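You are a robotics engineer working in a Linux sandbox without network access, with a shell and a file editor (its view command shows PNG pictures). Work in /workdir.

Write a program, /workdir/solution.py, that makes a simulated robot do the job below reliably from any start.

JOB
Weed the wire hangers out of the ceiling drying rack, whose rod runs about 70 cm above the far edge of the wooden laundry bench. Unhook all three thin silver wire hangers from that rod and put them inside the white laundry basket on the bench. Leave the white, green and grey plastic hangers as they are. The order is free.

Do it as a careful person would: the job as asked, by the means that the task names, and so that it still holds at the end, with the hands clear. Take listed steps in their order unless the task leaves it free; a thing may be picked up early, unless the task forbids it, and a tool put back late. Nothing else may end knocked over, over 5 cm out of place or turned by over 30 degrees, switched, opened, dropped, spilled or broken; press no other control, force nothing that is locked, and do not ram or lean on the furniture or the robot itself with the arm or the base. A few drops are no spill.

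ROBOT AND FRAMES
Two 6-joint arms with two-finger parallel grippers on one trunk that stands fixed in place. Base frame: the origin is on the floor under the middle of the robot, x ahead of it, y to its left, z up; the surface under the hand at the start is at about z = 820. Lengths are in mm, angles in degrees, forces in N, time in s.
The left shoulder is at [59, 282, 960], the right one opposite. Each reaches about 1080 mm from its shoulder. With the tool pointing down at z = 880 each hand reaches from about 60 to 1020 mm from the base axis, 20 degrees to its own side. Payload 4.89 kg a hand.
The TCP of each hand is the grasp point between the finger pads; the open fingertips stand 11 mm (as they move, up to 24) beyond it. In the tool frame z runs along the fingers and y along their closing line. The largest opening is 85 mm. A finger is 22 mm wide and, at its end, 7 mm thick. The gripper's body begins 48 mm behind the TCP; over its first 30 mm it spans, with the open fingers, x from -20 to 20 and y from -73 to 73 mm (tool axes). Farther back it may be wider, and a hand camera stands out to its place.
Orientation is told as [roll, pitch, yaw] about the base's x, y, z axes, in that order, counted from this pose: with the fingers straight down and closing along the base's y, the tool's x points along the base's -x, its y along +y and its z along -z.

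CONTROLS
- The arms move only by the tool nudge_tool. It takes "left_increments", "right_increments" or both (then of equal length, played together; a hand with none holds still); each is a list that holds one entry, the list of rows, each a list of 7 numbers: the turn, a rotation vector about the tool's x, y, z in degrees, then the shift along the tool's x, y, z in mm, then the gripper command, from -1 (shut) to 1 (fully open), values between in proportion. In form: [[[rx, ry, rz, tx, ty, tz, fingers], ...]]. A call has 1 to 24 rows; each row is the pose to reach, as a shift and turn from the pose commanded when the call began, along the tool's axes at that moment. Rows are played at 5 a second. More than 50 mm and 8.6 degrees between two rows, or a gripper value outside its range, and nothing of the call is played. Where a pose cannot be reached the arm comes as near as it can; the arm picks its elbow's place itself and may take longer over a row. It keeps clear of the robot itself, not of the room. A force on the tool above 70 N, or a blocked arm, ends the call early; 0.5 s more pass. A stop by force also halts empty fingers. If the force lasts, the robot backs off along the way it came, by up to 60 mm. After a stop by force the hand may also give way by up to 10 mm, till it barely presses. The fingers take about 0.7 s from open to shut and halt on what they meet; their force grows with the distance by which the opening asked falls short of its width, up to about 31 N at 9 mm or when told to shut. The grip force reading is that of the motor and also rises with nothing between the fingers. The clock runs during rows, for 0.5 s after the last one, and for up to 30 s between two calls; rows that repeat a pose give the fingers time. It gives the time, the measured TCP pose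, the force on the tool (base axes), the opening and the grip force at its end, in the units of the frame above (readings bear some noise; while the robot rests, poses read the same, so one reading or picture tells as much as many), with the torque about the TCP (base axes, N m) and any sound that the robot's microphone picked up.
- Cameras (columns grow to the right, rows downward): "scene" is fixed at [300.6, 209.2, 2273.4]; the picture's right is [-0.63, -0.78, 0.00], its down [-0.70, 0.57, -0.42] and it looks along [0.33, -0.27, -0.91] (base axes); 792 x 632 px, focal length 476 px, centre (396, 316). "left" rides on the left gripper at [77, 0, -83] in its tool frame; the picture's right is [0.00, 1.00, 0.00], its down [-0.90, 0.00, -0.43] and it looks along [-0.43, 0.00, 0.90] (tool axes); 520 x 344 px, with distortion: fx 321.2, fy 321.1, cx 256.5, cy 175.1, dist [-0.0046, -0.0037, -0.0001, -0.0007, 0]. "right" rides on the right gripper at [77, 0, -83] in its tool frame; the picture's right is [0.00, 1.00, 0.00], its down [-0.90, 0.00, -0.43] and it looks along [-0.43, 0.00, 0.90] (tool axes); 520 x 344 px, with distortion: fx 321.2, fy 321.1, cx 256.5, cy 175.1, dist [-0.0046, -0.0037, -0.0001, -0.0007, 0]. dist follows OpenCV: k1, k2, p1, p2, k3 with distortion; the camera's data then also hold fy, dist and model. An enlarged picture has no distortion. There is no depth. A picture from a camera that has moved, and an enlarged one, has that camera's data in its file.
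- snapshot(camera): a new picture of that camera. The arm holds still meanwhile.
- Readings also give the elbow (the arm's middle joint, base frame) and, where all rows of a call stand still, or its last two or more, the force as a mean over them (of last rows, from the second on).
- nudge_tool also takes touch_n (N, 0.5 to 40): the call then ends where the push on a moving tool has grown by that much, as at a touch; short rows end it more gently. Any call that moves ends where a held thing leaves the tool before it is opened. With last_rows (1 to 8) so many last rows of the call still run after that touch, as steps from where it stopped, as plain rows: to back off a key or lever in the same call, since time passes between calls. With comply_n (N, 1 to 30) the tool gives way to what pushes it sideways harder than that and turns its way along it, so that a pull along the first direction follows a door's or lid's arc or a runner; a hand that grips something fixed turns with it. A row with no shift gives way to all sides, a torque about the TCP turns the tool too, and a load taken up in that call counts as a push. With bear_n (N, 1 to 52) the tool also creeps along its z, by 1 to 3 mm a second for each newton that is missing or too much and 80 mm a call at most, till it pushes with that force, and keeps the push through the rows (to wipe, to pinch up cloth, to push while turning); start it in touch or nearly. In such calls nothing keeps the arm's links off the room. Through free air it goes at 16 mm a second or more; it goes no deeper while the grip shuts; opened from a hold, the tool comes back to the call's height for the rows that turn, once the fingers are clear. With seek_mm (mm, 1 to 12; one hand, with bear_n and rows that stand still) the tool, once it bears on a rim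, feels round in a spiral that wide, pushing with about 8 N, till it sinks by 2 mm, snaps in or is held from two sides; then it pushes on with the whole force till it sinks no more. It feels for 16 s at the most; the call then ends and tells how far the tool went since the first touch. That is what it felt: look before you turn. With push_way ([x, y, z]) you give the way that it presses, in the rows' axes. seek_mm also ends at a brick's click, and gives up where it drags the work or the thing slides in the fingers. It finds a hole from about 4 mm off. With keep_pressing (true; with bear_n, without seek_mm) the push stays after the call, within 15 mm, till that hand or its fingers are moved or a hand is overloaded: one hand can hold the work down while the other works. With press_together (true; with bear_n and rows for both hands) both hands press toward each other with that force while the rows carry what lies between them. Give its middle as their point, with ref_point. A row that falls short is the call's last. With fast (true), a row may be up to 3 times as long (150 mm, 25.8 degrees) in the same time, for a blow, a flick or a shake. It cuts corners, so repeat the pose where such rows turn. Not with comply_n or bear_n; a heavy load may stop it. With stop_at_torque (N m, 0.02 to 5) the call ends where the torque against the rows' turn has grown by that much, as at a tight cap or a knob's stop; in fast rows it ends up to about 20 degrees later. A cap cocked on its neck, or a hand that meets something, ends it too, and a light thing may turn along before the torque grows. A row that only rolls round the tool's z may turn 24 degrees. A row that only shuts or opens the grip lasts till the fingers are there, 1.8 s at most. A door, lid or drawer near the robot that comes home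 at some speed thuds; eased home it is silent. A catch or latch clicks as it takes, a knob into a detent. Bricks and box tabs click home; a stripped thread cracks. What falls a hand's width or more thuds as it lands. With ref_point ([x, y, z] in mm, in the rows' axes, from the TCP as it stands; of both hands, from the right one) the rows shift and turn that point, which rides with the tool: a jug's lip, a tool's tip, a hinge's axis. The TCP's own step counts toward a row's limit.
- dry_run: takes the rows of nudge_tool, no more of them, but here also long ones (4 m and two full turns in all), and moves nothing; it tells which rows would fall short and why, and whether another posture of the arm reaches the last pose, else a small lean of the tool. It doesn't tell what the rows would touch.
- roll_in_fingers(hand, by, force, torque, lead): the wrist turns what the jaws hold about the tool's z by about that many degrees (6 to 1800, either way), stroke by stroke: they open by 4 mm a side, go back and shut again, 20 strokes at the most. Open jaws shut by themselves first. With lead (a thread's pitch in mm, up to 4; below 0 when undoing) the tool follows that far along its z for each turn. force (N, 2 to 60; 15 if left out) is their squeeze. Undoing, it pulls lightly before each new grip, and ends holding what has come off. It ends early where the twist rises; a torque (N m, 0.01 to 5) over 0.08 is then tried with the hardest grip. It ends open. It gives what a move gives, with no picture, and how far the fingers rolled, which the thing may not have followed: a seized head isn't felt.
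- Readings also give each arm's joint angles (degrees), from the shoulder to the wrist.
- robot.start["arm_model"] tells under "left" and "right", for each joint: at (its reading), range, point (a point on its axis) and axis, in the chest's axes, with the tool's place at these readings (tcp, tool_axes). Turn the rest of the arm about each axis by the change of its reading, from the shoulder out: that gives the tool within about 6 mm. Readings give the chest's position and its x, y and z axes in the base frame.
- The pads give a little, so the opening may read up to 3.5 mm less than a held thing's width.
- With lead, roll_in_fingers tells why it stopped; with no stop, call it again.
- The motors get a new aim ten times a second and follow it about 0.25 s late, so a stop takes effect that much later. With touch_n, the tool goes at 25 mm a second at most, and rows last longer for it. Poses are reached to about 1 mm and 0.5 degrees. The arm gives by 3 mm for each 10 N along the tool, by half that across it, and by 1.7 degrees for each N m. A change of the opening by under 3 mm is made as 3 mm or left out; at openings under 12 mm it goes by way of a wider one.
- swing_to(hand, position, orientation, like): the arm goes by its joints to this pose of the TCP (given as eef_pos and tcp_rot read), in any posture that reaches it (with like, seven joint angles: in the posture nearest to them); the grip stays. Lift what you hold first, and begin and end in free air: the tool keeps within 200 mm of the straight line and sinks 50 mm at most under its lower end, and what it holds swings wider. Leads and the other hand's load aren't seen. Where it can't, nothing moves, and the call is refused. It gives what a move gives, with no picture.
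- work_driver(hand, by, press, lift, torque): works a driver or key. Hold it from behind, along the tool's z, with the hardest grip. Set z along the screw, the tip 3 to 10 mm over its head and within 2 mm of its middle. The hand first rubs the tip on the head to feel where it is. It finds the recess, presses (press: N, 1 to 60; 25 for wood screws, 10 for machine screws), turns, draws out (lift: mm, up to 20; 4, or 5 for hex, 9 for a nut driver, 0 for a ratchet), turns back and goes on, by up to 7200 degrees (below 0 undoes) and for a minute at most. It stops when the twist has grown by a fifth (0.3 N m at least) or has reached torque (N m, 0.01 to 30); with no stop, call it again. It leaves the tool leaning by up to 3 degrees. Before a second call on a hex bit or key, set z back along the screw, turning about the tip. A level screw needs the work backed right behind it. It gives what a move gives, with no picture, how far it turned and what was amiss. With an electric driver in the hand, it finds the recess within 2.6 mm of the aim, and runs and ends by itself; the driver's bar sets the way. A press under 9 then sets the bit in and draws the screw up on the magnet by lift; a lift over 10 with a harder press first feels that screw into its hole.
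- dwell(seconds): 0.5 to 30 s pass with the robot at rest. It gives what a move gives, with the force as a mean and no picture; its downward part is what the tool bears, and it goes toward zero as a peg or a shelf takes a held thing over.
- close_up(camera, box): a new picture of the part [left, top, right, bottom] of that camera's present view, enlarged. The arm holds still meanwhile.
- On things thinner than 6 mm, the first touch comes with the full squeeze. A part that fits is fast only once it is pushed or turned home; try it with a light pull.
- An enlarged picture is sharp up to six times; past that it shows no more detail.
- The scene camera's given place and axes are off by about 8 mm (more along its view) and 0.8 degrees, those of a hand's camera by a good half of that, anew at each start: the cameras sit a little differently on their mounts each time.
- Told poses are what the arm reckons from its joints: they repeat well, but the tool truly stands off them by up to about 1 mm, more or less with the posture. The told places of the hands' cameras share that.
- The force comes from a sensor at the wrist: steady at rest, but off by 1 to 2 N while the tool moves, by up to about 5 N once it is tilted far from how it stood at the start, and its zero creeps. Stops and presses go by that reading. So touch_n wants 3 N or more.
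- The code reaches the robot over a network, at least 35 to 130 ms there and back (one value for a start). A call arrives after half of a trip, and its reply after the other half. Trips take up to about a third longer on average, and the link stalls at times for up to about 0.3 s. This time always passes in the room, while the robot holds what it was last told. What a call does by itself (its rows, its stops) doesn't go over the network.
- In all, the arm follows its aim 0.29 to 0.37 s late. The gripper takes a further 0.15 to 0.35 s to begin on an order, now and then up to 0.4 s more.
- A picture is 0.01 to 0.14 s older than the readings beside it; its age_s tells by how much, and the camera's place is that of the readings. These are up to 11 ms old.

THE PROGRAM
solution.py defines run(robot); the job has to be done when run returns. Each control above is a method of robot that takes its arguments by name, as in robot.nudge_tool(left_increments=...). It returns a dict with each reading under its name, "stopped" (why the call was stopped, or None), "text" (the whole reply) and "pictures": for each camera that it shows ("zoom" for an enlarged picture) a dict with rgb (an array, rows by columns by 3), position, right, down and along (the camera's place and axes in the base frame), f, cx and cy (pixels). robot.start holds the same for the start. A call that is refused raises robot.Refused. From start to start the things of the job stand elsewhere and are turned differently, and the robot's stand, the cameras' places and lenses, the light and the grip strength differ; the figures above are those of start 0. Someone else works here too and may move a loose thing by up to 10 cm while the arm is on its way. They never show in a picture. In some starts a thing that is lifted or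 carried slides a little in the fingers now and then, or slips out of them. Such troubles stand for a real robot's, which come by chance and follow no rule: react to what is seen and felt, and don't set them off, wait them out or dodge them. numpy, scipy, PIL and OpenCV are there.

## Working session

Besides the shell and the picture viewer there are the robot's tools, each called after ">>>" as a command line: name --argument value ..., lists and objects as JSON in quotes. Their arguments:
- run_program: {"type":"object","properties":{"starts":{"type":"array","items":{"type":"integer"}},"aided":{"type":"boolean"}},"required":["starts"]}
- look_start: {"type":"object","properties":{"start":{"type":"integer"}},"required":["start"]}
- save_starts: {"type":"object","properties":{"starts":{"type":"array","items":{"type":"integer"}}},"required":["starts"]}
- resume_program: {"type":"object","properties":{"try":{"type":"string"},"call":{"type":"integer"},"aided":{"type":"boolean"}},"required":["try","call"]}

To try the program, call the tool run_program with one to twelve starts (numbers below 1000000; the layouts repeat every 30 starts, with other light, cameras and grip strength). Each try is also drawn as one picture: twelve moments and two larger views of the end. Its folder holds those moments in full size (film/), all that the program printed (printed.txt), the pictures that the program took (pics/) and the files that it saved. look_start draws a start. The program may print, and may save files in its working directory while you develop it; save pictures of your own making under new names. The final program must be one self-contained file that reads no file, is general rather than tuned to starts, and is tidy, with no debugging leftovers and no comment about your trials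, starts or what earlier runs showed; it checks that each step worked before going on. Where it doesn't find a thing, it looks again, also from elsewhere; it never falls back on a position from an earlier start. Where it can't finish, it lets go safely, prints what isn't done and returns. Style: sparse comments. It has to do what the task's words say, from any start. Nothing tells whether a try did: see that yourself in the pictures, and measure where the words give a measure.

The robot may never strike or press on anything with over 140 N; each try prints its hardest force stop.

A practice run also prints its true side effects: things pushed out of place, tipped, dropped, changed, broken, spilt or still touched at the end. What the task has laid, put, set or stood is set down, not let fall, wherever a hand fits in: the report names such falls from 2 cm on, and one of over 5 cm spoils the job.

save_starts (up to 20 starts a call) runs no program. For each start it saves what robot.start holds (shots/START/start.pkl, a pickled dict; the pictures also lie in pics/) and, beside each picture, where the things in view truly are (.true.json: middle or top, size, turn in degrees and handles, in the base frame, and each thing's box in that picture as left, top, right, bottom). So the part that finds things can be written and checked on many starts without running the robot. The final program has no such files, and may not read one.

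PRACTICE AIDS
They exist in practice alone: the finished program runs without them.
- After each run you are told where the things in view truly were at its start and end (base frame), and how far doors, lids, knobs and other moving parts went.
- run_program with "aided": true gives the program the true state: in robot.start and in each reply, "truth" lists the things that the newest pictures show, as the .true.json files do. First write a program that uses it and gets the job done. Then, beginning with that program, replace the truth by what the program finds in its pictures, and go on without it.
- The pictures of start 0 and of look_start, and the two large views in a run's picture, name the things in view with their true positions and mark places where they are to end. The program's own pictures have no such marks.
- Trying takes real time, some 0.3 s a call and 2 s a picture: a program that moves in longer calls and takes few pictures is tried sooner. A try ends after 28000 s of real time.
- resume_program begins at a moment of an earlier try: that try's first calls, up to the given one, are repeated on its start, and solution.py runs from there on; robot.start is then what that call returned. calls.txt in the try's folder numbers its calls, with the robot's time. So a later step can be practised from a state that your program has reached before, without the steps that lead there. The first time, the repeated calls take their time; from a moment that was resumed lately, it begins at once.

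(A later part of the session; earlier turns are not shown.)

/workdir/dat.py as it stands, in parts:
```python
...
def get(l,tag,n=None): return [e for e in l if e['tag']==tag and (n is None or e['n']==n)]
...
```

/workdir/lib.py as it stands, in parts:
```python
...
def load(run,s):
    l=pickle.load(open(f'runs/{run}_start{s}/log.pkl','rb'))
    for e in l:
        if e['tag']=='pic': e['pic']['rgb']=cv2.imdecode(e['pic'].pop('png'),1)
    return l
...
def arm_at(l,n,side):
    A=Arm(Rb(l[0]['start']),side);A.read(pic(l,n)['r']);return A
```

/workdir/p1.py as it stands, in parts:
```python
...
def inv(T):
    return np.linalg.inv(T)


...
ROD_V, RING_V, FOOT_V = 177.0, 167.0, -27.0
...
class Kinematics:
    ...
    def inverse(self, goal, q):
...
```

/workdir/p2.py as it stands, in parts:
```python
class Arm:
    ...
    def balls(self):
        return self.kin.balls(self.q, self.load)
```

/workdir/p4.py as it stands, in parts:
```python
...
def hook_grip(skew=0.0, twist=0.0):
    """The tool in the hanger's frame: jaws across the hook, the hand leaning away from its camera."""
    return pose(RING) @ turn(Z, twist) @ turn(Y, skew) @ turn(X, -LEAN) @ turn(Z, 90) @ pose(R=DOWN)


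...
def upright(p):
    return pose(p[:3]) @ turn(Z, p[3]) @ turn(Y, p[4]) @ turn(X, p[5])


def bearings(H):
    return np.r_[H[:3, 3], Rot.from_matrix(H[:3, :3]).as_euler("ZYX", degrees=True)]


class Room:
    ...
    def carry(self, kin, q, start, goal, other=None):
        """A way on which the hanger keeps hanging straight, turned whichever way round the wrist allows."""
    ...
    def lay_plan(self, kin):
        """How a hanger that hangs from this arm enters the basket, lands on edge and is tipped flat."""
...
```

>>> run_program --starts '[0,1,2,3,4,5,7,9,15,17,21,27]' --aided true

```text
start 0: the program ran to its end; ended at 353 s after 162 calls; force stops 0; side effects: none; picture: runs/058_start0/film.png
truly, at the start (base frame, mm): wire hanger middle [940.0, -297.0, 1409.0], turned 4.0 degrees; laundry basket middle [530.0, -51.0, 955.0], turned -12.0 degrees; wire hanger middle [940.0, -210.0, 1409.0], turned 163.0 degrees; wire hanger middle [940.0, -141.0, 1409.0], turned -17.0 degrees; plastic hanger middle [940.0, 289.0, 1410.0], turned -175.0 degrees
truly, at the end (base frame, mm): wire hanger middle [519.0, -72.0, 826.0], turned 169.0 degrees; laundry basket middle [530.0, -51.0, 955.0], turned -12.0 degrees; wire hanger middle [526.0, -74.0, 830.0], turned 2.0 degrees; wire hanger middle [519.0, -59.0, 834.0], turned 169.0 degrees; plastic hanger middle [940.0, 21.0, 1405.0], turned 167.0 degrees; plastic hanger middle [940.0, 43.0, 1410.0], turned -12.0 degrees; plastic hanger middle [940.0, 0.0, 1410.0], turned -15.0 degrees; plastic hanger middle [940.0, -21.0, 1410.0], turned -16.0 degrees; plastic hanger middle [940.0, 102.0, 1410.0], turned -1.0 degrees
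truly, parts that move: right rack extension slides from -190 (shut) to 120 (open) mm: 0 at the start, 0 to 0 on the way, 0 at the end; peg jaw turns from 0 (shut) to 16 (open) degrees: -0 at the start, -0 to -0 on the way, -0 at the end; peg jaw turns from 0 (shut) to 16 (open) degrees: -0 at the start, -0 to -0 on the way, -0 at the end; peg jaw turns from 0 (shut) to 16 (open) degrees: -0 at the start, -0 to -0 on the way, -0 at the end; peg jaw turns from 0 (shut) to 16 (open) degrees: -0 at the start, -0 to -0 on the way, -0 at the end; drying rack slides from 0 (shut) to 850 (open) mm: -0 at the start, -0 to -0 on the way, -0 at the end
A hanger has slipped out of the left hand.
Setback: the left arm was stopped on its way.
The missing hanger lies in the basket.
Done: all 3 wire hangers lie in the basket.

start 1: the program ran to its end; ended at 152 s after 75 calls; force stops 0; side effects: none; picture: runs/058_start1/film.png
truly, at the start (base frame, mm): wire hanger middle [940.0, -397.0, 1409.0], turned 4.0 degrees; laundry basket middle [357.0, -420.0, 955.0], turned 89.0 degrees; wire hanger middle [940.0, -310.0, 1409.0], turned 163.0 degrees; wire hanger middle [940.0, -241.0, 1409.0], turned -17.0 degrees; plastic hanger middle [592.0, 415.0, 823.0], turned -90.0 degrees; plastic hanger middle [940.0, 289.0, 1410.0], turned 3.0 degrees; sponge middle [300.0, 300.0, 836.0]
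truly, at the end (base frame, mm): wire hanger middle [459.0, -81.0, 822.0], turned 30.0 degrees; laundry basket middle [357.0, -420.0, 955.0], turned 89.0 degrees; wire hanger middle [940.0, -310.0, 1409.0], turned 163.0 degrees; wire hanger middle [940.0, -241.0, 1409.0], turned -17.0 degrees; sponge middle [300.0, 300.0, 836.0]
truly, parts that move: right rack extension slides from -190 (shut) to 120 (open) mm: 0 at the start, 0 to 0 on the way, 0 at the end
Setback: the left arm has no free way to the basket.
Setback: the left arm has no free way to the basket.
Setback: the left arm has no free way to the basket.
Setback: the left arm has no free way to the basket.
Setback: the left arm has no free way to the basket.
Setback: the left arm has no free way to the basket.
Setback: the left arm has no free way to the basket.
Setback: the left arm has no free way to the basket.
Not done: of 3 wire hangers, 1 taken off the rod, 0 seen in the basket.

start 2: the program ran to its end; ended at 356 s after 165 calls; force stops 0; side effects: none; picture: runs/058_start2/film.png
truly, at the start (base frame, mm): wire hanger middle [940.0, -297.0, 1409.0], turned 4.0 degrees; laundry basket middle [357.0, -157.0, 955.0], turned 90.0 degrees; wire hanger middle [940.0, -211.0, 1409.0], turned 163.0 degrees; wire hanger middle [940.0, -141.0, 1409.0], turned -17.0 degrees; plastic hanger middle [940.0, 289.0, 1410.0], turned -176.0 degrees
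truly, at the end (base frame, mm): wire hanger middle [380.0, -167.0, 826.0], turned -85.0 degrees; laundry basket middle [357.0, -157.0, 955.0], turned 90.0 degrees; wire hanger middle [386.0, -174.0, 830.0], turned 87.0 degrees; wire hanger middle [367.0, -168.0, 834.0], turned -84.0 degrees
truly, parts that move: right rack extension slides from -190 (shut) to 120 (open) mm: 0 at the start, 0 to 0 on the way, 0 at the end; peg jaw turns from 0 (shut) to 16 (open) degrees: -0 at the start, -0 to -0 on the way, -0 at the end; peg jaw turns from 0 (shut) to 16 (open) degrees: -0 at the start, -0 to -0 on the way, -0 at the end; peg jaw turns from 0 (shut) to 16 (open) degrees: -0 at the start, -0 to -0 on the way, -0 at the end; peg jaw turns from 0 (shut) to 16 (open) degrees: -0 at the start, -0 to -0 on the way, -0 at the end; peg jaw turns from 0 (shut) to 16 (open) degrees: -0 at the start, -0 to -0 on the way, -0 at the end; peg jaw turns from 0 (shut) to 16 (open) degrees: -0 at the start, -0 to -0 on the way, -0 at the end; peg jaw turns from 0 (shut) to 16 (open) degrees: -0 at the start, -0 to -0 on the way, -0 at the end
A hanger has slipped out of the left hand.
Setback: the left arm was stopped on its way.
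The missing hanger lies in the basket.
Done: all 3 wire hangers lie in the basket.

start 3: the program ran to its end; ended at 342 s after 162 calls; force stops 0; side effects: none; picture: runs/058_start3/film.png
truly, at the start (base frame, mm): wire hanger middle [940.0, -297.0, 1409.0], turned 4.0 degrees; laundry basket middle [380.0, -149.0, 955.0], turned -90.0 degrees; wire hanger middle [940.0, -210.0, 1409.0], turned 163.0 degrees; wire hanger middle [940.0, -141.0, 1409.0], turned -17.0 degrees; peg jaw middle [615.0, -391.0, 825.0], turned to -0.0 degrees (shut 0.0, open 16.0); clothes peg middle [609.0, -397.0, 825.0], turned -15.0 degrees; plastic hanger middle [940.0, 289.0, 1410.0], turned -175.0 degrees; clothes peg middle [692.0, -350.0, 825.0], turned -70.0 degrees
truly, at the end (base frame, mm): wire hanger middle [346.0, -151.0, 826.0], turned 119.0 degrees; laundry basket middle [380.0, -149.0, 955.0], turned -90.0 degrees; wire hanger middle [392.0, -145.0, 830.0], turned 99.0 degrees; wire hanger middle [390.0, -158.0, 834.0], turned -84.0 degrees
truly, parts that move: peg jaw turns from 0 (shut) to 16 (open) degrees: -0 at the start, -0 to -0 on the way, -0 at the end; right rack extension slides from -190 (shut) to 120 (open) mm: 0 at the start, 0 to 0 on the way, 0 at the end; sock clip turns from 0 (shut) to 30 (open) degrees: -0 at the start, -0 to -0 on the way, -0 at the end; sock clip turns from 0 (shut) to 30 (open) degrees: -0 at the start, -0 to -0 on the way, -0 at the end; sock clip turns from 0 (shut) to 30 (open) degrees: -0 at the start, -0 to -0 on the way, -0 at the end; peg jaw turns from 0 (shut) to 16 (open) degrees: -0 at the start, -0 to -0 on the way, -0 at the end; peg jaw turns from 0 (shut) to 16 (open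) degrees: -0 at the start, -0 to -0 on the way, -0 at the end; peg jaw turns from 0 (shut) to 16 (open) degrees: -0 at the start, -0 to -0 on the way, -0 at the end
A hanger has slipped out of the left hand.
Setback: a hanger has slipped out of the left hand.
The missing hanger lies in the basket.
Done: all 3 wire hangers lie in the basket.

start 4: the program ran to its end; ended at 333 s after 161 calls; force stops 0; side effects: none; picture: runs/058_start4/film.png
truly, at the start (base frame, mm): wire hanger middle [940.0, -197.0, 1409.0], turned 4.0 degrees; laundry basket middle [358.0, -160.0, 955.0], turned -90.0 degrees; wire hanger middle [940.0, -110.0, 1409.0], turned 163.0 degrees; wire hanger middle [940.0, -41.0, 1409.0], turned -17.0 degrees; peg jaw middle [615.0, -322.0, 825.0], turned to -0.0 degrees (shut 0.0, open 16.0); clothes peg middle [609.0, -328.0, 825.0], turned -15.0 degrees; clothes peg middle [692.0, -281.0, 825.0], turned -70.0 degrees; peg jaw middle [700.0, -283.0, 825.0], turned to -0.0 degrees (shut 0.0, open 16.0)
truly, at the end (base frame, mm): wire hanger middle [382.0, -165.0, 826.0], turned -89.0 degrees; laundry basket middle [358.0, -160.0, 955.0], turned -90.0 degrees; wire hanger middle [382.0, -158.0, 830.0], turned 93.0 degrees; wire hanger middle [368.0, -167.0, 834.0], turned -84.0 degrees
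truly, parts that move: peg jaw turns from 0 (shut) to 16 (open) degrees: -0 at the start, -0 to -0 on the way, -0 at the end; peg jaw turns from 0 (shut) to 16 (open) degrees: -0 at the start, -0 to -0 on the way, -0 at the end; right rack extension slides from -190 (shut) to 120 (open) mm: 0 at the start, 0 to 0 on the way, 0 at the end; peg jaw turns from 0 (shut) to 16 (open) degrees: -0 at the start, -0 to -0 on the way, -0 at the end; peg jaw turns from 0 (shut) to 16 (open) degrees: -0 at the start, -0 to -0 on the way, -0 at the end; peg jaw turns from 0 (shut) to 16 (open) degrees: -0 at the start, -0 to -0 on the way, -0 at the end; peg jaw turns from 0 (shut) to 16 (open) degrees: -0 at the start, -0 to -0 on the way, -0 at the end; peg jaw turns from 0 (shut) to 16 (open) degrees: -0 at the start, -0 to -0 on the way, -0 at the end
A hanger has slipped out of the left hand.
A hanger slipped in the left hand inside the basket and was let go there.
Done: all 3 wire hangers lie in the basket.

start 5: the program ran to its end; ended at 381 s after 162 calls; force stops 0; side effects: none; picture: runs/058_start5/film.png
truly, at the start (base frame, mm): wire hanger middle [940.0, -297.0, 1409.0], turned 4.0 degrees; laundry basket middle [356.0, -250.0, 955.0], turned -90.0 degrees; wire hanger middle [940.0, -211.0, 1409.0], turned 163.0 degrees; wire hanger middle [940.0, -141.0, 1409.0], turned -17.0 degrees; plastic hanger middle [940.0, 289.0, 1410.0], turned -176.0 degrees
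truly, at the end (base frame, mm): wire hanger middle [334.0, -245.0, 826.0], turned 95.0 degrees; laundry basket middle [356.0, -250.0, 955.0], turned -90.0 degrees; wire hanger middle [313.0, 58.0, 909.0], turned -159.0 degrees; wire hanger middle [342.0, -249.0, 830.0], turned 92.0 degrees
truly, parts that move: right rack extension slides from -190 (shut) to 120 (open) mm: 0 at the start, 0 to 0 on the way, 0 at the end; peg jaw turns from 0 (shut) to 16 (open) degrees: -0 at the start, -0 to -0 on the way, -0 at the end; peg jaw turns from 0 (shut) to 16 (open) degrees: -0 at the start, -0 to -0 on the way, -0 at the end; peg jaw turns from 0 (shut) to 16 (open) degrees: -0 at the start, -0 to -0 on the way, -0 at the end; peg jaw turns from 0 (shut) to 16 (open) degrees: -0 at the start, -0 to -0 on the way, -0 at the end; peg jaw turns from 0 (shut) to 16 (open) degrees: -0 at the start, -0 to -0 on the way, -0 at the end; drying rack slides from 0 (shut) to 850 (open) mm: -0 at the start, -0 to -0 on the way, -0 at the end; peg jaw turns from 0 (shut) to 16 (open) degrees: -0 at the start, -0 to -0 on the way, -0 at the end
Setback: the hanger in the right hand was not seen.
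A hanger has slipped out of the right hand.
The missing hanger was not found again.
Not done: of 3 wire hangers, 3 taken off the rod, 2 seen in the basket.

start 7: the program ran to its end; ended at 351 s after 167 calls; force stops 0; side effects: none; picture: runs/058_start7/film.png
truly, at the start (base frame, mm): wire hanger middle [940.0, -397.0, 1409.0], turned 4.0 degrees; laundry basket middle [352.0, -135.0, 955.0], turned 83.0 degrees; wire hanger middle [940.0, -310.0, 1409.0], turned 163.0 degrees; wire hanger middle [940.0, -241.0, 1409.0], turned -17.0 degrees; plastic hanger middle [592.0, 415.0, 823.0], turned -90.0 degrees; plastic hanger middle [940.0, 289.0, 1410.0], turned 3.0 degrees
truly, at the end (base frame, mm): wire hanger middle [376.0, -143.0, 826.0], turned -93.0 degrees; laundry basket middle [356.0, -136.0, 955.0], turned 84.0 degrees; wire hanger middle [358.0, -125.0, 830.0], turned 86.0 degrees; wire hanger middle [367.0, -138.0, 834.0], turned -91.0 degrees
truly, parts that move: right rack extension slides from -190 (shut) to 120 (open) mm: 0 at the start, 0 to 0 on the way, 0 at the end; peg jaw turns from 0 (shut) to 16 (open) degrees: -0 at the start, -0 to -0 on the way, -0 at the end; peg jaw turns from 0 (shut) to 16 (open) degrees: -0 at the start, -0 to -0 on the way, -0 at the end; peg jaw turns from 0 (shut) to 16 (open) degrees: -0 at the start, -0 to -0 on the way, -0 at the end; peg jaw turns from 0 (shut) to 16 (open) degrees: -0 at the start, -0 to -0 on the way, -0 at the end; peg jaw turns from 0 (shut) to 16 (open) degrees: -0 at the start, -0 to -0 on the way, -0 at the end; peg jaw turns from 0 (shut) to 16 (open) degrees: -0 at the start, -0 to -0 on the way, -0 at the end; drying rack slides from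 0 (shut) to 850 (open) mm: -0 at the start, -0 to -0 on the way, -0 at the end
Setback: the left hand missed a hook.
A hanger has slipped out of the right hand.
The missing hanger lies in the basket.
Done: all 3 wire hangers lie in the basket.

start 9: the program ran to its end; ended at 377 s after 177 calls; force stops 0; side effects: basket was pushed out of place; picture: runs/058_start9/film.png
truly, at the start (base frame, mm): wire hanger middle [940.0, -197.0, 1409.0], turned 4.0 degrees; laundry basket middle [380.0, -89.0, 955.0], turned -90.0 degrees; wire hanger middle [940.0, -110.0, 1409.0], turned 163.0 degrees; wire hanger middle [940.0, -41.0, 1409.0], turned -17.0 degrees
truly, at the end (base frame, mm): wire hanger middle [532.0, -143.0, 826.0], turned -96.0 degrees; laundry basket middle [508.0, -125.0, 955.0], turned -104.0 degrees; wire hanger middle [445.0, -143.0, 877.0], turned 73.0 degrees; wire hanger middle [536.0, -133.0, 851.0], turned -104.0 degrees
truly, parts that move: right rack extension slides from -190 (shut) to 120 (open) mm: 0 at the start, 0 to 0 on the way, 0 at the end; peg jaw turns from 0 (shut) to 16 (open) degrees: -0 at the start, -0 to -0 on the way, -0 at the end; peg jaw turns from 0 (shut) to 16 (open) degrees: -0 at the start, -0 to -0 on the way, -0 at the end; peg jaw turns from 0 (shut) to 16 (open) degrees: -0 at the start, -0 to -0 on the way, -0 at the end; peg jaw turns from 0 (shut) to 16 (open) degrees: -0 at the start, -0 to -0 on the way, -0 at the end; peg jaw turns from 0 (shut) to 16 (open) degrees: -0 at the start, -0 to -0 on the way, -0 at the end; peg jaw turns from 0 (shut) to 16 (open) degrees: -0 at the start, -0 to -0 on the way, -0 at the end; peg jaw turns from 0 (shut) to 16 (open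) degrees: -0 at the start, -0 to -0 on the way, -0 at the end
A hanger has slipped out of the left hand.
Setback: a hanger has slipped out of the left hand.
The missing hanger was not found again.
The missing hanger lies in the basket.
Not done: of 3 wire hangers, 3 taken off the rod, 2 seen in the basket.

start 15: the program ran to its end; ended at 462 s after 217 calls; force stops 0; side effects: basket was pushed out of place; picture: runs/058_start15/film.png
truly, at the start (base frame, mm): wire hanger middle [940.0, -297.0, 1409.0], turned 4.0 degrees; laundry basket middle [336.0, -110.0, 955.0], turned 92.0 degrees; wire hanger middle [940.0, -210.0, 1409.0], turned 163.0 degrees; wire hanger middle [940.0, -141.0, 1409.0], turned -17.0 degrees; plastic hanger middle [940.0, 289.0, 1410.0], turned -175.0 degrees
truly, at the end (base frame, mm): wire hanger middle [499.0, -106.0, 826.0], turned -117.0 degrees; laundry basket middle [459.0, -98.0, 955.0], turned 94.0 degrees; wire hanger middle [470.0, -97.0, 830.0], turned 101.0 degrees; wire hanger middle [479.0, -88.0, 834.0], turned -95.0 degrees
truly, parts that move: right rack extension slides from -190 (shut) to 120 (open) mm: 0 at the start, 0 to 0 on the way, 0 at the end; peg jaw turns from 0 (shut) to 16 (open) degrees: -0 at the start, -0 to -0 on the way, -0 at the end; peg jaw turns from 0 (shut) to 16 (open) degrees: -0 at the start, -0 to -0 on the way, -0 at the end; peg jaw turns from 0 (shut) to 16 (open) degrees: -0 at the start, -0 to -0 on the way, -0 at the end; peg jaw turns from 0 (shut) to 16 (open) degrees: -0 at the start, -0 to -0 on the way, -0 at the end; peg jaw turns from 0 (shut) to 16 (open) degrees: -0 at the start, -0 to -0 on the way, -0 at the end; peg jaw turns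 from 0 (shut) to 16 (open) degrees: -0 at the start, -0 to -0 on the way, -0 at the end; drying rack slides from 0 (shut) to 850 (open) mm: -0 at the start, -0 to -0 on the way, -0 at the end
Setback: the left hand missed a hook.
A hanger has slipped out of the right hand.
The missing hanger was not found again.
The missing hanger was not found again.
Setback: the basket does not stay in its place.
Setback: the basket does not stay in its place.
Setback: the basket does not stay in its place.
Setback: the basket does not stay in its place.
Setback: the basket does not stay in its place.
Setback: the basket does not stay in its place.
Setback: the basket does not stay in its place.
Not done: of 3 wire hangers, 3 taken off the rod, 0 seen in the basket.

start 17: the program ran to its end; ended at 328 s after 151 calls; force stops 0; side effects: none; picture: runs/058_start17/film.png
truly, at the start (base frame, mm): wire hanger middle [940.0, -197.0, 1409.0], turned 4.0 degrees; laundry basket middle [407.0, -154.0, 955.0], turned -92.0 degrees; wire hanger middle [940.0, -110.0, 1409.0], turned 163.0 degrees; wire hanger middle [940.0, -41.0, 1409.0], turned -17.0 degrees
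truly, at the end (base frame, mm): wire hanger middle [436.0, -156.0, 826.0], turned -84.0 degrees; laundry basket middle [410.0, -143.0, 955.0], turned -93.0 degrees; wire hanger middle [369.0, -43.0, 905.0], turned 130.0 degrees; wire hanger middle [337.0, -160.0, 946.0], turned -117.0 degrees
truly, parts that move: right rack extension slides from -190 (shut) to 120 (open) mm: 0 at the start, 0 to 0 on the way, 0 at the end; sock clip turns from 0 (shut) to 30 (open) degrees: -0 at the start, -0 to -0 on the way, -0 at the end; sock clip turns from 0 (shut) to 30 (open) degrees: -0 at the start, -0 to -0 on the way, -0 at the end; sock clip turns from 0 (shut) to 30 (open) degrees: -0 at the start, -0 to -0 on the way, -0 at the end; peg jaw turns from 0 (shut) to 16 (open) degrees: -0 at the start, -0 to -0 on the way, -0 at the end; peg jaw turns from 0 (shut) to 16 (open) degrees: -0 at the start, -0 to -0 on the way, -0 at the end; peg jaw turns from 0 (shut) to 16 (open) degrees: -0 at the start, -0 to -0 on the way, -0 at the end; peg jaw turns from 0 (shut) to 16 (open) degrees: -0 at the start, -0 to -0 on the way, -0 at the end
A hanger has slipped out of the left hand.
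Setback: the left arm was stopped on its way.
The missing hanger was not found again.
A hanger slipped in the left hand inside the basket and was let go there.
Not done: of 3 wire hangers, 3 taken off the rod, 2 seen in the basket.

start 21: the program ran to its end; ended at 328 s after 160 calls; force stops 0; side effects: none; picture: runs/058_start21/film.png
truly, at the start (base frame, mm): wire hanger middle [940.0, -297.0, 1409.0], turned 4.0 degrees; laundry basket middle [380.0, -145.0, 955.0], turned -90.0 degrees; wire hanger middle [940.0, -210.0, 1409.0], turned 163.0 degrees; wire hanger middle [940.0, -141.0, 1409.0], turned -17.0 degrees; peg jaw middle [615.0, -387.0, 825.0], turned to -0.0 degrees (shut 0.0, open 16.0); clothes peg middle [609.0, -393.0, 825.0], turned -15.0 degrees; plastic hanger middle [940.0, 289.0, 1410.0], turned -175.0 degrees; clothes peg middle [692.0, -346.0, 825.0], turned -70.0 degrees
truly, at the end (base frame, mm): wire hanger middle [405.0, -143.0, 826.0], turned -90.0 degrees; laundry basket middle [380.0, -145.0, 955.0], turned -90.0 degrees; wire hanger middle [404.0, -143.0, 830.0], turned 90.0 degrees; wire hanger middle [388.0, -151.0, 834.0], turned -86.0 degrees
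truly, parts that move: peg jaw turns from 0 (shut) to 16 (open) degrees: -0 at the start, -0 to -0 on the way, -0 at the end; right rack extension slides from -190 (shut) to 120 (open) mm: 0 at the start, 0 to 0 on the way, 0 at the end; peg jaw turns from 0 (shut) to 16 (open) degrees: -0 at the start, -0 to -0 on the way, -0 at the end; peg jaw turns from 0 (shut) to 16 (open) degrees: -0 at the start, -0 to -0 on the way, -0 at the end; peg jaw turns from 0 (shut) to 16 (open) degrees: -0 at the start, -0 to -0 on the way, -0 at the end; peg jaw turns from 0 (shut) to 16 (open) degrees: -0 at the start, -0 to -0 on the way, -0 at the end; peg jaw turns from 0 (shut) to 16 (open) degrees: -0 at the start, -0 to -0 on the way, -0 at the end; drying rack slides from 0 (shut) to 850 (open) mm: -0 at the start, -0 to -0 on the way, -0 at the end
A hanger has slipped out of the left hand.
A hanger slipped in the left hand inside the basket and was let go there.
Done: all 3 wire hangers lie in the basket.

start 27: the program ran to its end; ended at 388 s after 170 calls; force stops 0; side effects: none; picture: runs/058_start27/film.png
truly, at the start (base frame, mm): wire hanger middle [940.0, -197.0, 1409.0], turned 4.0 degrees; laundry basket middle [380.0, -182.0, 955.0], turned -90.0 degrees; wire hanger middle [940.0, -110.0, 1409.0], turned 163.0 degrees; wire hanger middle [940.0, -41.0, 1409.0], turned -17.0 degrees; peg jaw middle [615.0, -424.0, 825.0], turned to -0.0 degrees (shut 0.0, open 16.0); clothes peg middle [609.0, -430.0, 825.0], turned -15.0 degrees
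truly, at the end (base frame, mm): wire hanger middle [313.0, 127.0, 908.0], turned 9.0 degrees; laundry basket middle [380.0, -182.0, 955.0], turned -90.0 degrees; wire hanger middle [361.0, -179.0, 826.0], turned -90.0 degrees; wire hanger middle [366.0, -180.0, 830.0], turned 90.0 degrees
truly, parts that move: peg jaw turns from 0 (shut) to 16 (open) degrees: -0 at the start, -0 to -0 on the way, -0 at the end; right rack extension slides from -190 (shut) to 120 (open) mm: 0 at the start, 0 to 0 on the way, 0 at the end; peg jaw turns from 0 (shut) to 16 (open) degrees: -0 at the start, -0 to -0 on the way, -0 at the end; peg jaw turns from 0 (shut) to 16 (open) degrees: -0 at the start, -0 to -0 on the way, -0 at the end; peg jaw turns from 0 (shut) to 16 (open) degrees: -0 at the start, -0 to -0 on the way, -0 at the end; peg jaw turns from 0 (shut) to 16 (open) degrees: -0 at the start, -0 to -0 on the way, -0 at the end; peg jaw turns from 0 (shut) to 16 (open) degrees: -0 at the start, -0 to -0 on the way, -0 at the end; drying rack slides from 0 (shut) to 850 (open) mm: -0 at the start, -0 to -0 on the way, -0 at the end
Setback: the left hand missed a hook.
A hanger has slipped out of the right hand.
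The missing hanger was not found again.
Not done: of 3 wire hangers, 3 taken off the rod, 2 seen in the basket.
```

```bash
cd /workdir && cp old/final_v8.py solution.py; echo == 1; cut -c1-170 runs/058_start1/log.txt | head -32; echo == 9; grep -v " tip \|neck" runs/058_start9/log.txt | cut -c1-170 | sed -n 1,70p
```

```text
== 1
  0    0.0 !! plan [8]
  5    4.1 basket search [60. 34. 25. 33. 34. 24.] err [3.4 1. ] -0.2
 14   27.6 rod [1139. 1502.] [(-375, 0.15), (-484, 0.16), (-376, 0.18), (-431, 0.18), (-428, 0.09), (-373, 0.1), (-310, 0.24), (-133, 0.22)]
 14   27.6 rod [ 938. 1502.] [(-391, 0.55), (-234, 0.51), (-304, 0.44), (-384, 0.15), (-385, 0.12), (-449, 0.17), (-383, 0.14), (-263, 0.18)]
 14   27.6 neck 1.73 err [-4.  -5.  -1.3] -0.3 0 [1299.0, 1519.0]
 14   27.6 neck 1.22 err [ 0.  -6.4  0.4] -0.5 0 [1299.0, 1519.0]
 14   27.6 neck -0.18 err [-0.5 -5.6 -0.8] -0.5 0 [1299.0, 1519.0]
 14   27.6 lay [-1.  0.] [  32.3   14.    20.    30.    66.     0.     0.  -122.4]
 14   27.6 meeting [ 380.   10. 1215.   30.   12.    0.] 30 [ 23.9   1.8   0.   56.8  66.7  70.  147.3]
 14   27.6 swivel 13.636866124561138 -21
 17   46.1 pre 0.59 err [-4.  -4.5 -0.2] -0.3 0 [1299.0, 1519.0]
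 21   54.7 grip 4.0 err [-0.2 -5.  -0.2] -0.3 1 [1297.0, 1521.0]
 24   68.7 retreat [22, 19, 16, 16, 19]
 30   79.2 meet 0.5 81 [ 0.4  0.8 -0.2 -2.2 -2.6 -2.6] err [ 0.1 -0.4  2.2] 0.2 12 [1144.0, 1448.0]
 34   83.5 near err [ 0.1 -0.4  2.2] 0.2 12 [1144.0, 1448.0]
 40   95.2 hold 53.2 0.6 [ 0.7 -0.4 -0.1  0.2 -0.6 -0.7] err [-0.2 -0.5  0.9] 0.3 12 [1143.0, 1447.0]
 40   95.2 carry -99 18
 40   95.2 !! setback the left arm has no free way to the basket
 44   99.7 hold 53.2 0.61 [ 0.3 -0.8 -0.1  0.2  0.8 -1.3] err [-1.2 -1.1  2.2] 0.2 12 [1143.0, 1447.0]
 44   99.7 carry -99 18
 44   99.7 !! setback the left arm has no free way to the basket
 48  104.1 hold 53.2 0.61 [ 0.3 -0.8 -0.1  0.2  0.8 -1.3] err [-1.2 -1.1  2.2] 0.2 12 [1143.0, 1447.0]
 48  104.1 carry -99 18
 48  104.1 !! setback the left arm has no free way to the basket
 52  108.9 hold 53.2 0.6 [ 0.3 -0.8 -0.1  0.2  0.8 -1.3] err [-1.2 -1.1  2.2] 0.2 12 [1143.0, 1447.0]
 52  108.9 carry -99 18
 52  108.9 !! setback the left arm has no free way to the basket
 56  113.4 hold 53.2 0.6 [ 0.3 -0.8 -0.1  0.2  0.8 -1.3] err [-1.2 -1.1  2.2] 0.2 12 [1143.0, 1447.0]
 56  113.4 carry -99 18
 56  113.4 !! setback the left arm has no free way to the basket
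 60  117.9 hold 53.2 0.6 [ 0.3 -0.8 -0.1  0.2  0.8 -1.3] err [-1.2 -1.1  2.2] 0.2 12 [1143.0, 1447.0]
 60  117.9 carry -99 18
== 9
  0    0.0 !! plan [8]
  5    5.0 basket search [50. 27. 32. 32. 22. 27.] err [-0.7 -0.4] -0.2
 14   29.1 rod [1136. 1496.] [(-1, 0.18), (-12, 0.17), (-83, 0.14), (-136, 0.16), (134, 0.2), (-93, 0.16), (277, 0.07), (-181, 0.15)]
 14   29.1 rod [ 938. 1498.] [(-42, 0.57), (-112, 0.57), (-199, 0.59), (-71, 0.21), (-77, 0.22), (4, 0.23), (21, 0.2), (-44, 0.21)]
 14   29.1 lay [1. 0.] [ 47.7  23.2   0.  -12.   82.   -7.    0.   34.1]
 14   29.1 meeting [ 480.  150. 1215.   45.   12.   -0.] 36 [  3.3   0.3   0.   57.7  64.   69.3 141.3]
 14   29.1 swivel 54.18368178511021 0
 17   46.6 pre 0.61 err [1.  1.6 2.1] 0.1 0 [1299.0, 1519.0]
 21   53.1 grip 4.1 err [1.  1.6 2.1] 0.1 0 [1299.0, 1519.0]
 24   67.2 retreat [22, 19, 16, 16, 19]
 25   70.0 route gap right 8.50226794289791 -4.905488527698026
 30   76.4 meet 0.61 99 [-0.2  0.9 -0.3 -0.1 -1.7 -0.8] err [0.6 0.7 1. ] 0.3 12 [1144.0, 1448.0]
 34   81.0 near err [1.9 1.2 0.8] 0.3 12 [1144.0, 1448.0]
 40   91.9 hold 53.2 0.57 [ 1.   0.7 -0.   0.2 -0.9 -0. ] err [ 0.9  1.2 -1.3] 0.1 12 [1143.0, 1448.0]
 40   91.9 carry 74 24
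 42   97.9 hold 53.2 0.64 [ 0.5  0.  -0.1  0.   0.1 -1.4] err [-0.4  0.7  0.8] 0.1 12 [1113.0, 1416.0]
 42   97.9 basket check [59. 54. 19. 25. 22. 18.] err [1.9 0.9] 0.1
 42   97.9 landing -0.0 0.1 True -0.0 (15, (82, -7, 2.75))
 44  108.2 short left stopped in row 24 (left hand): the force on the tool changed b 2 0 [-0.2, -0.6, 2.1]
 44  108.2 down 0 rise 0
 45  108.2 hold 53.2 0.58 [ 0.5  0.  -0.1  0.   0.1 -1.4] err [0.1 0.9 1.6] 0.0 7 [823.0, 1042.0]
 45  108.2 landing -0.0 0.1 True -0.0 (15, (82, -7, 2.75))
 47  109.9 hold 53.2 0.58 [ 0.8 -2.2 -0.7 -0.7 -0.9 -0.1] err [-2.5  1.4  0.2] 0.3 7 [823.0, 1042.0]
 47  109.9 squared [2.3 0.7]
 60  126.9 flat 27 53.2 [(84, [821.0, 861.0]), (0, [1299.0, 1519.0]), (0, [1299.0, 1519.0])]
 64  132.9 free 0.63 None
 71  147.1 rod [ 939.6 1500. ] [(-42, 0.55), (-112, 0.58), (-69, 0.21), (-35, 0.16), (8, 0.23), (-78, 0.29), (-137, 0.25), (-109, 0.14)]
 71  147.1 lay [ 1. -0.] [ 47.7  23.2   0.  -12.   82.   -7.    0.   34.1]
 71  147.1 meeting [ 480.  150. 1215.   45.   12.   -0.] 36 [  3.3   0.3   0.   57.7  64.   69.3 141.3]
 71  147.1 swivel 86.60154296084866 0
 74  162.9 pre 0.62 err [0.9 2.2 2.2] 0.2 0 [1299.0, 1519.0]
 78  170.2 grip 4.1 err [1.2 1.2 2.2] 0.2 0 [1299.0, 1519.0]
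 80  179.8 retreat [22, 19, -99, -99, 19]
 81  182.7 route gap right -0.3359034017319624 -8.328590760780912
 86  189.6 meet 0.58 101 [ 0.1  1.9  0.1  0.6 -1.3 -2.8] err [-1.3  0.8  2. ] -0.1 13 [1140.0, 1450.0]
 90  194.2 near err [0.9 0.8 0.2] -0.0 13 [1140.0, 1450.0]
 94  203.3 !! ['heard: thud']
 95  204.6 !! dropped left [ 507.7  176.9 1376.5] 0.0
 97  208.7 hold 53.2 0.19 [-0.8 -9.9  2.7 -0.8 -4.1 -0.2] err [ 126.9 -463.3  123. ] -64.9 0 [1299.0, 1519.0]
 97  208.7 carry 74 24
 98  214.7 !! setback a hanger has slipped out of the left hand
103  220.0 free 0.61 0.63
105  225.4 free 0.58 0.63
107  231.2 free 0.62 0.63
114  245.4 rod [ 938.6 1499.9] [(-43, 0.6), (-10, 0.22), (11, 0.16), (-36, 0.16), (38, 0.17), (46, 0.19), (66, 0.23), (78, 0.24)]
114  245.4 lay [ 1. -0.] [ 47.7  23.2   0.  -12.   82.   -7.    0.   34.1]
114  245.4 meeting [ 480.  150. 1215.   45.   12.   -0.] 36 [  3.3   0.3   0.   57.7  64.   69.3 141.3]
114  245.4 swivel 23.36369276022276 0
117  260.8 pre 0.64 err [-0.2  0.2  2.7] 0.2 0 [1299.0, 1519.0]
121  266.8 grip 4.1 err [0.7 0.5 2.7] 0.2 0 [1299.0, 1519.0]
124  280.9 retreat [22, -99, -99, -99, 19]
125  283.7 route gap right -0.5301105786746865 -9.014996714255744
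130  290.7 meet 0.58 98 [ 0.1  0.1 -0.1 -1.5 -1.1  2.5] err [1.1 0.6 0.3] 0.1 12 [1148.0, 1449.0]
134  295.5 near err [1.6 0.2 0.2] 0.1 12 [1148.0, 1449.0]
140  306.5 hold 53.2 0.54 [ 0.2  1.1 -0.1 -0.1 -0.5 -0.4] err [0.4 0.4 0.6] 0.1 12 [1147.0, 1451.0]
140  306.5 carry 74 24
142  312.6 hold 53.2 0.63 [ 0.3 -0.  -0.3 -0.7 -1.8  1.2] err [ 0.5  2.  -1.5] 0.2 12 [1115.0, 1418.0]
142  312.6 basket check [59. 55. 26. 19. 22.] err [2.6 1.2] 0.2
142  312.6 landing 0.0 0.3 True 0.0 (15, (82, -7, 2.75))
145  324.1 short left stopped in row 4 (left hand): the force on the tool changed by 5 0 [-0.2, 0.3, 0.4]
145  324.1 down 0 rise -7
146  324.1 hold 52.9 0.27 [ 4.2 -8.8 -5.7 -1.  -1.1  0.8] err [-17.5  44.4  14.2] 1.5 29 [824.0, 1048.0]
146  324.1 landing 9.0 5.3 True 9.0 (29, (82, -7, 5.5))
148  331.1 short left stopped in row 21 (left hand): the force on the tool changed b 9 0 [-1.6, 0.0, -0.1]
148  331.1 down 9 rise 9
149  331.1 hold 52.9 0.33 [ 12.9 -21.7  -1.5  -0.5  -3.2   0.7] err [-30.3  36.1  12.4] -2.8 31 [809.0, 1097.0]
149  331.1 landing 21.7 -1.0 True 21.7 (34, (82, -21, 5.5))
151  336.5 short left stopped in row 11 (left hand): the force on the tool changed b 30 0 [-0.5, -0.8, 0.8]
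152  339.9 short left stopped in row 14 (left hand): the force on the tool changed b 8 1 [-1.9, -1.3, 1.0]
152  339.9 down 22 rise 8
```

```bash
cd /workdir && echo == 15; grep -v " tip \|neck" runs/058_start15/log.txt | cut -c1-150 | sed -n 8,50p
```

```text
== 15
 21   55.4 grip 4.0 err [0.2 0.5 2.2] 0.1 1 [1299.0, 1519.0]
 24   69.7 retreat [22, 19, 16, 16, 19]
 25   72.6 route gap right -0.26481031518533005 -9.221619327795224
 30   79.9 meet 0.62 97 [ 0.7  0.3  0.1 -2.8  1.3 -2.9] err [ 2.9 -1.   2.8] -0.1 12 [1144.0, 1448.0]
 33   86.2 !! ['heard: thud']
 34   87.4 !! dropped right [ 372.3  -28.  1306.3] 0.0
 35   87.4 near err [-138.    84.1 -407.4] -32.8 137 [702.0, 1152.0]
 39   94.2 !! setback the left hand missed a hook
 44  106.0 free 0.19 None
 46  109.9 free 0.18 None
 48  114.3 free 0.25 None
 55  128.0 rod [ 938.9 1501.1] [(-141, 0.6), (-211, 0.61), (-146, 0.19), (-188, 0.25), (-168, 0.2), (-81, 0.22), (-63, 0.19), (-234, 0.24)]
 55  128.0 lay [1. 0.] [ 47.7  17.3   0.    0.   82.  -14.    0.   49.3]
 55  128.0 meeting [ 480.   80. 1215.   45.   12.   -0.] 37 [ 12.1   4.    0.   54.8  68.1  70.5 150.6]
 55  128.0 swivel 52.870683979203704 0
 58  143.7 pre 0.63 err [-0.4  0.4  1.6] -0.1 0 [1299.0, 1519.0]
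 62  149.9 grip 4.0 err [-0.4  0.4  1.6] -0.1 0 [1299.0, 1519.0]
 64  159.7 retreat [22, 19, -99, -99, 19]
 65  162.7 route gap right -0.8387581585034081 -8.35079374067277
 70  169.6 meet 0.6 98 [ 0.5  1.3 -0.1 -3.7  1.4 -4.3] err [2.2 0.  4.3] 0.1 13 [1142.0, 1449.0]
 74  174.5 near err [ 1.4 -1.   1.9] 0.5 13 [1142.0, 1450.0]
 80  185.7 hold 52.8 0.51 [ 0.  -2.2  0.2  0.4 -0.2  1.1] err [-0.6 -0.3  0.2] 0.2 12 [1143.0, 1448.0]
 80  185.7 carry 52 24
 82  191.8 hold 52.8 0.58 [ 0.6 -1.1  0.2  0.4 -1.7  3.4] err [ 0.1  0.6 -2.1] 0.1 1 [1121.0, 1348.0]
 82  191.8 basket check [49. 45. 29.] err [-0.6 -0.5] 0.6
 82  191.8 landing 1.1 -0.2 True 1.1 (29, (82, -21, -5.5))
 85  203.5 down 1 rise -12
 86  203.5 hold 52.8 0.15 [ 2.  -1.4  4.4  0.2  2.6  3. ] err [ 1.9 77.7 60.7] -0.5 70 [918.0, 1034.0]
 86  203.5 landing 1.1 -0.2 True 1.1 (29, (82, -21, -5.5))
 88  205.1 hold 52.8 0.15 [ 2.5 -7.6  1.4  1.   2.9  3.4] err [-5.2 77.1 61.1] 1.8 70 [918.0, 1035.0]
 88  205.1 squared [-1.1  0.2]
 94  213.7 short left stopped in row 2 (left hand): the force on the tool changed by 1 0 [-1.2, -0.8, 1.4]
 99  221.6 !! ['the left forearm leant on something, up to 44 N']
 99  221.6 short left stopped in row 2 (left hand): the force on the tool changed by 11 2 [0.3, 0.1, -0.1]
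100  221.6 flat 72 52.8 [(89, [824.0, 834.0]), (67, [823.0, 914.0]), (0, [1299.0, 1519.0])]
101  223.4 !! ['the left forearm leant on something, up to 19 N']
102  224.6 !! ['the left forearm leant on something, up to 12 N']
104  227.4 free 0.25 None
107  232.9 free 0.26 None
109  237.0 free 0.25 None
111  241.2 free 0.25 None
118  254.9 rod [ 940.2 1501.2] [(-141, 0.61), (-65, 0.21), (-82, 0.22), (-103, 0.2), (-147, 0.15), (-137, 0.2), (-92, 0.2), (-5, 0.28)]
118  254.9 lay [1. 0.] [ 47.7  17.3   0.    0.   82.  -14.    0.   49.2]
```

```bash
cd /workdir && for f in runs/03[5-9]_*/log.txt runs/047_*/log.txt runs/058_*/log.txt; do grep -A1 " down " $f | grep " hold " | awk -v f=$f '{print $5, f}'; done | sort -n | awk '{a[NR]=$0} END{print NR; for(i=1;i<=22;i++) print a[i]}'; cat > v6.py <<'EOF'
from lib import *
l=load('058',1)
room=Room(); room.basket=[e['B'] for e in l if e.get('B') is not None][0]
Hs=[e['H'] for e in l if e['tag']=='neck']; room.rod=np.mean([H[[0,2],3] for H in Hs],0)+(0,ROD_V)
A=arm_at(l,40,'left'); G=arm_at(l,40,'right'); lay=room.lay_plan(A.kin)
print(A.q, bearings(A.tool@inv(hook_grip())), bearings(lay.entry))
orig=Room.follow
def follow(self,kin,q,poses,load=None,bent=0,**o):
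    r=orig(self,kin,q,poses,load,bent,**o); qs=[]
    for T in poses:
        q=kin.inverse(T,q)
        if q is None: break
        qs.append(q)
    qs=np.array(qs); print('   ',r[0],len(poses),len(qs),qs[:,3].min().round(1),qs[:,3].argmin(),qs[-1].round(), orig(self,kin,qs[0],poses,load,0,**o)[0])
    return r
Room.follow=follow
room.carry(A.kin,A.q,A.tool@inv(hook_grip()),lay.entry,G.balls())
H=upright((380,10,1215,30,12,0)); print('nominal'); room.carry(A.kin,A.q,H,lay.entry)
EOF
python v6.py
```

```text
75
0.15 runs/058_start15/log.txt
0.27 runs/058_start9/log.txt
0.3 runs/058_start9/log.txt
0.33 runs/058_start9/log.txt
0.39 runs/047_start151/log.txt
0.44 runs/047_start164/log.txt
0.45 runs/047_start137/log.txt
0.45 runs/047_start151/log.txt
0.48 runs/035_start48/log.txt
0.48 runs/047_start120/log.txt
0.48 runs/047_start139/log.txt
0.49 runs/035_start137/log.txt
0.49 runs/035_start48/log.txt
0.49 runs/047_start151/log.txt
0.49 runs/047_start48/log.txt
0.49 runs/058_start7/log.txt
0.5 runs/035_start137/log.txt
0.5 runs/035_start137/log.txt
0.5 runs/035_start137/log.txt
0.5 runs/047_start120/log.txt
0.5 runs/047_start164/log.txt
0.5 runs/058_start2/log.txt
    lay [-1.  0.] [  32.3   14.    20.    30.    66.     0.     0.  -122.4]
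[ 23.9   2.3   0.   56.6  66.5  69.3 147.2] [ 379.8    5.5 1213.2   29.9   12.9    0. ] [ 416.3 -371.9 1230.    89.2   30.     0. ]
    -inf 18 5 52.3 4 [ 31.   8.   0.  52.  75.  70. 171.] -inf
    -inf 19 4 56.4 3 [ 30.   4.   0.  56.  75.  72. 169.] -inf
    -inf 21 4 56.5 0 [ 30.   1.   0.  59.  76.  75. 171.] -inf
    -inf 24 4 56.5 0 [ 29.  -2.   0.  63.  77.  78. 172.] -inf
    -inf 20 6 58.7 5 [ 37.   5.   0.  59.  81.  81. 171.] -inf
    -inf 21 5 60.7 0 [ 36.   1.   0.  64.  82.  83. 168.] -inf
    -inf 23 5 60.7 0 [ 36.  -1.   0.  66.  83.  85. 169.] -inf
    -inf 26 5 60.7 0 [ 36.  -3.   0.  69.  84.  87. 169.] -inf
    -inf 47 7 9.4 6 [ 30.  32.   0.   9.  34.  68. 111.] -inf
    -inf 51 8 6.8 7 [ 30.  33.   0.   7.  30.  70. 103.] -inf
    -inf 55 9 11.5 8 [30. 30.  0. 12. 31. 71. 95.] -inf
    -inf 58 11 9.9 10 [30. 30.  0. 10. 27. 74. 80.] -inf
    -inf 50 13 15.9 12 [36. 31.  0. 16. 40. 72. 91.] -inf
    -inf 53 15 14.9 14 [36. 31.  0. 15. 36. 74. 73.] -inf
    -inf 57 18 15.8 17 [36. 30.  0. 16. 32. 78. 52.] -inf
    -inf 60 60 15.5 26 [  53.   31.    0.   29.   95.   87. -122.] 45.505538301865904
nominal
    -inf 18 5 52.2 4 [ 31.   8.   0.  52.  75.  70. 171.] -inf
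    -inf 19 4 56.3 3 [ 30.   4.   0.  56.  75.  73. 169.] -inf
    -inf 21 4 56.8 0 [ 30.   1.   0.  59.  76.  76. 171.] -inf
    -inf 24 4 56.8 0 [ 29.  -3.   0.  63.  77.  79. 172.] -inf
    -inf 21 6 59.3 5 [ 37.   5.   0.  59.  81.  81. 169.] -inf
    -inf 21 5 60.9 0 [ 36.   1.   0.  64.  82.  83. 167.] -inf
    -inf 23 5 60.9 0 [ 36.  -1.   0.  66.  82.  85. 169.] -inf
    -inf 26 5 60.9 0 [ 35.  -4.   0.  69.  83.  86. 169.] -inf
    -inf 47 7 14.1 6 [ 30.  29.   0.  14.  36.  68. 111.] -inf
    -inf 51 8 12.6 7 [ 30.  30.   0.  13.  34.  70. 103.] -inf
    -inf 55 9 15.4 8 [30. 28.  0. 15. 33. 71. 95.] -inf
    -inf 59 12 6.5 11 [31. 32.  0.  7. 25. 75. 75.] -inf
    -inf 50 13 16.4 12 [36. 30.  0. 16. 40. 72. 90.] -inf
    -inf 53 15 15.4 14 [35. 30.  0. 15. 36. 74. 73.] -inf
    -inf 57 18 16.2 17 [35. 29.  0. 16. 32. 78. 52.] -inf
    46.06949765757485 60 60 16.2 26 [  53.   31.    0.   29.   95.   87. -122.] 46.06949765757485
```

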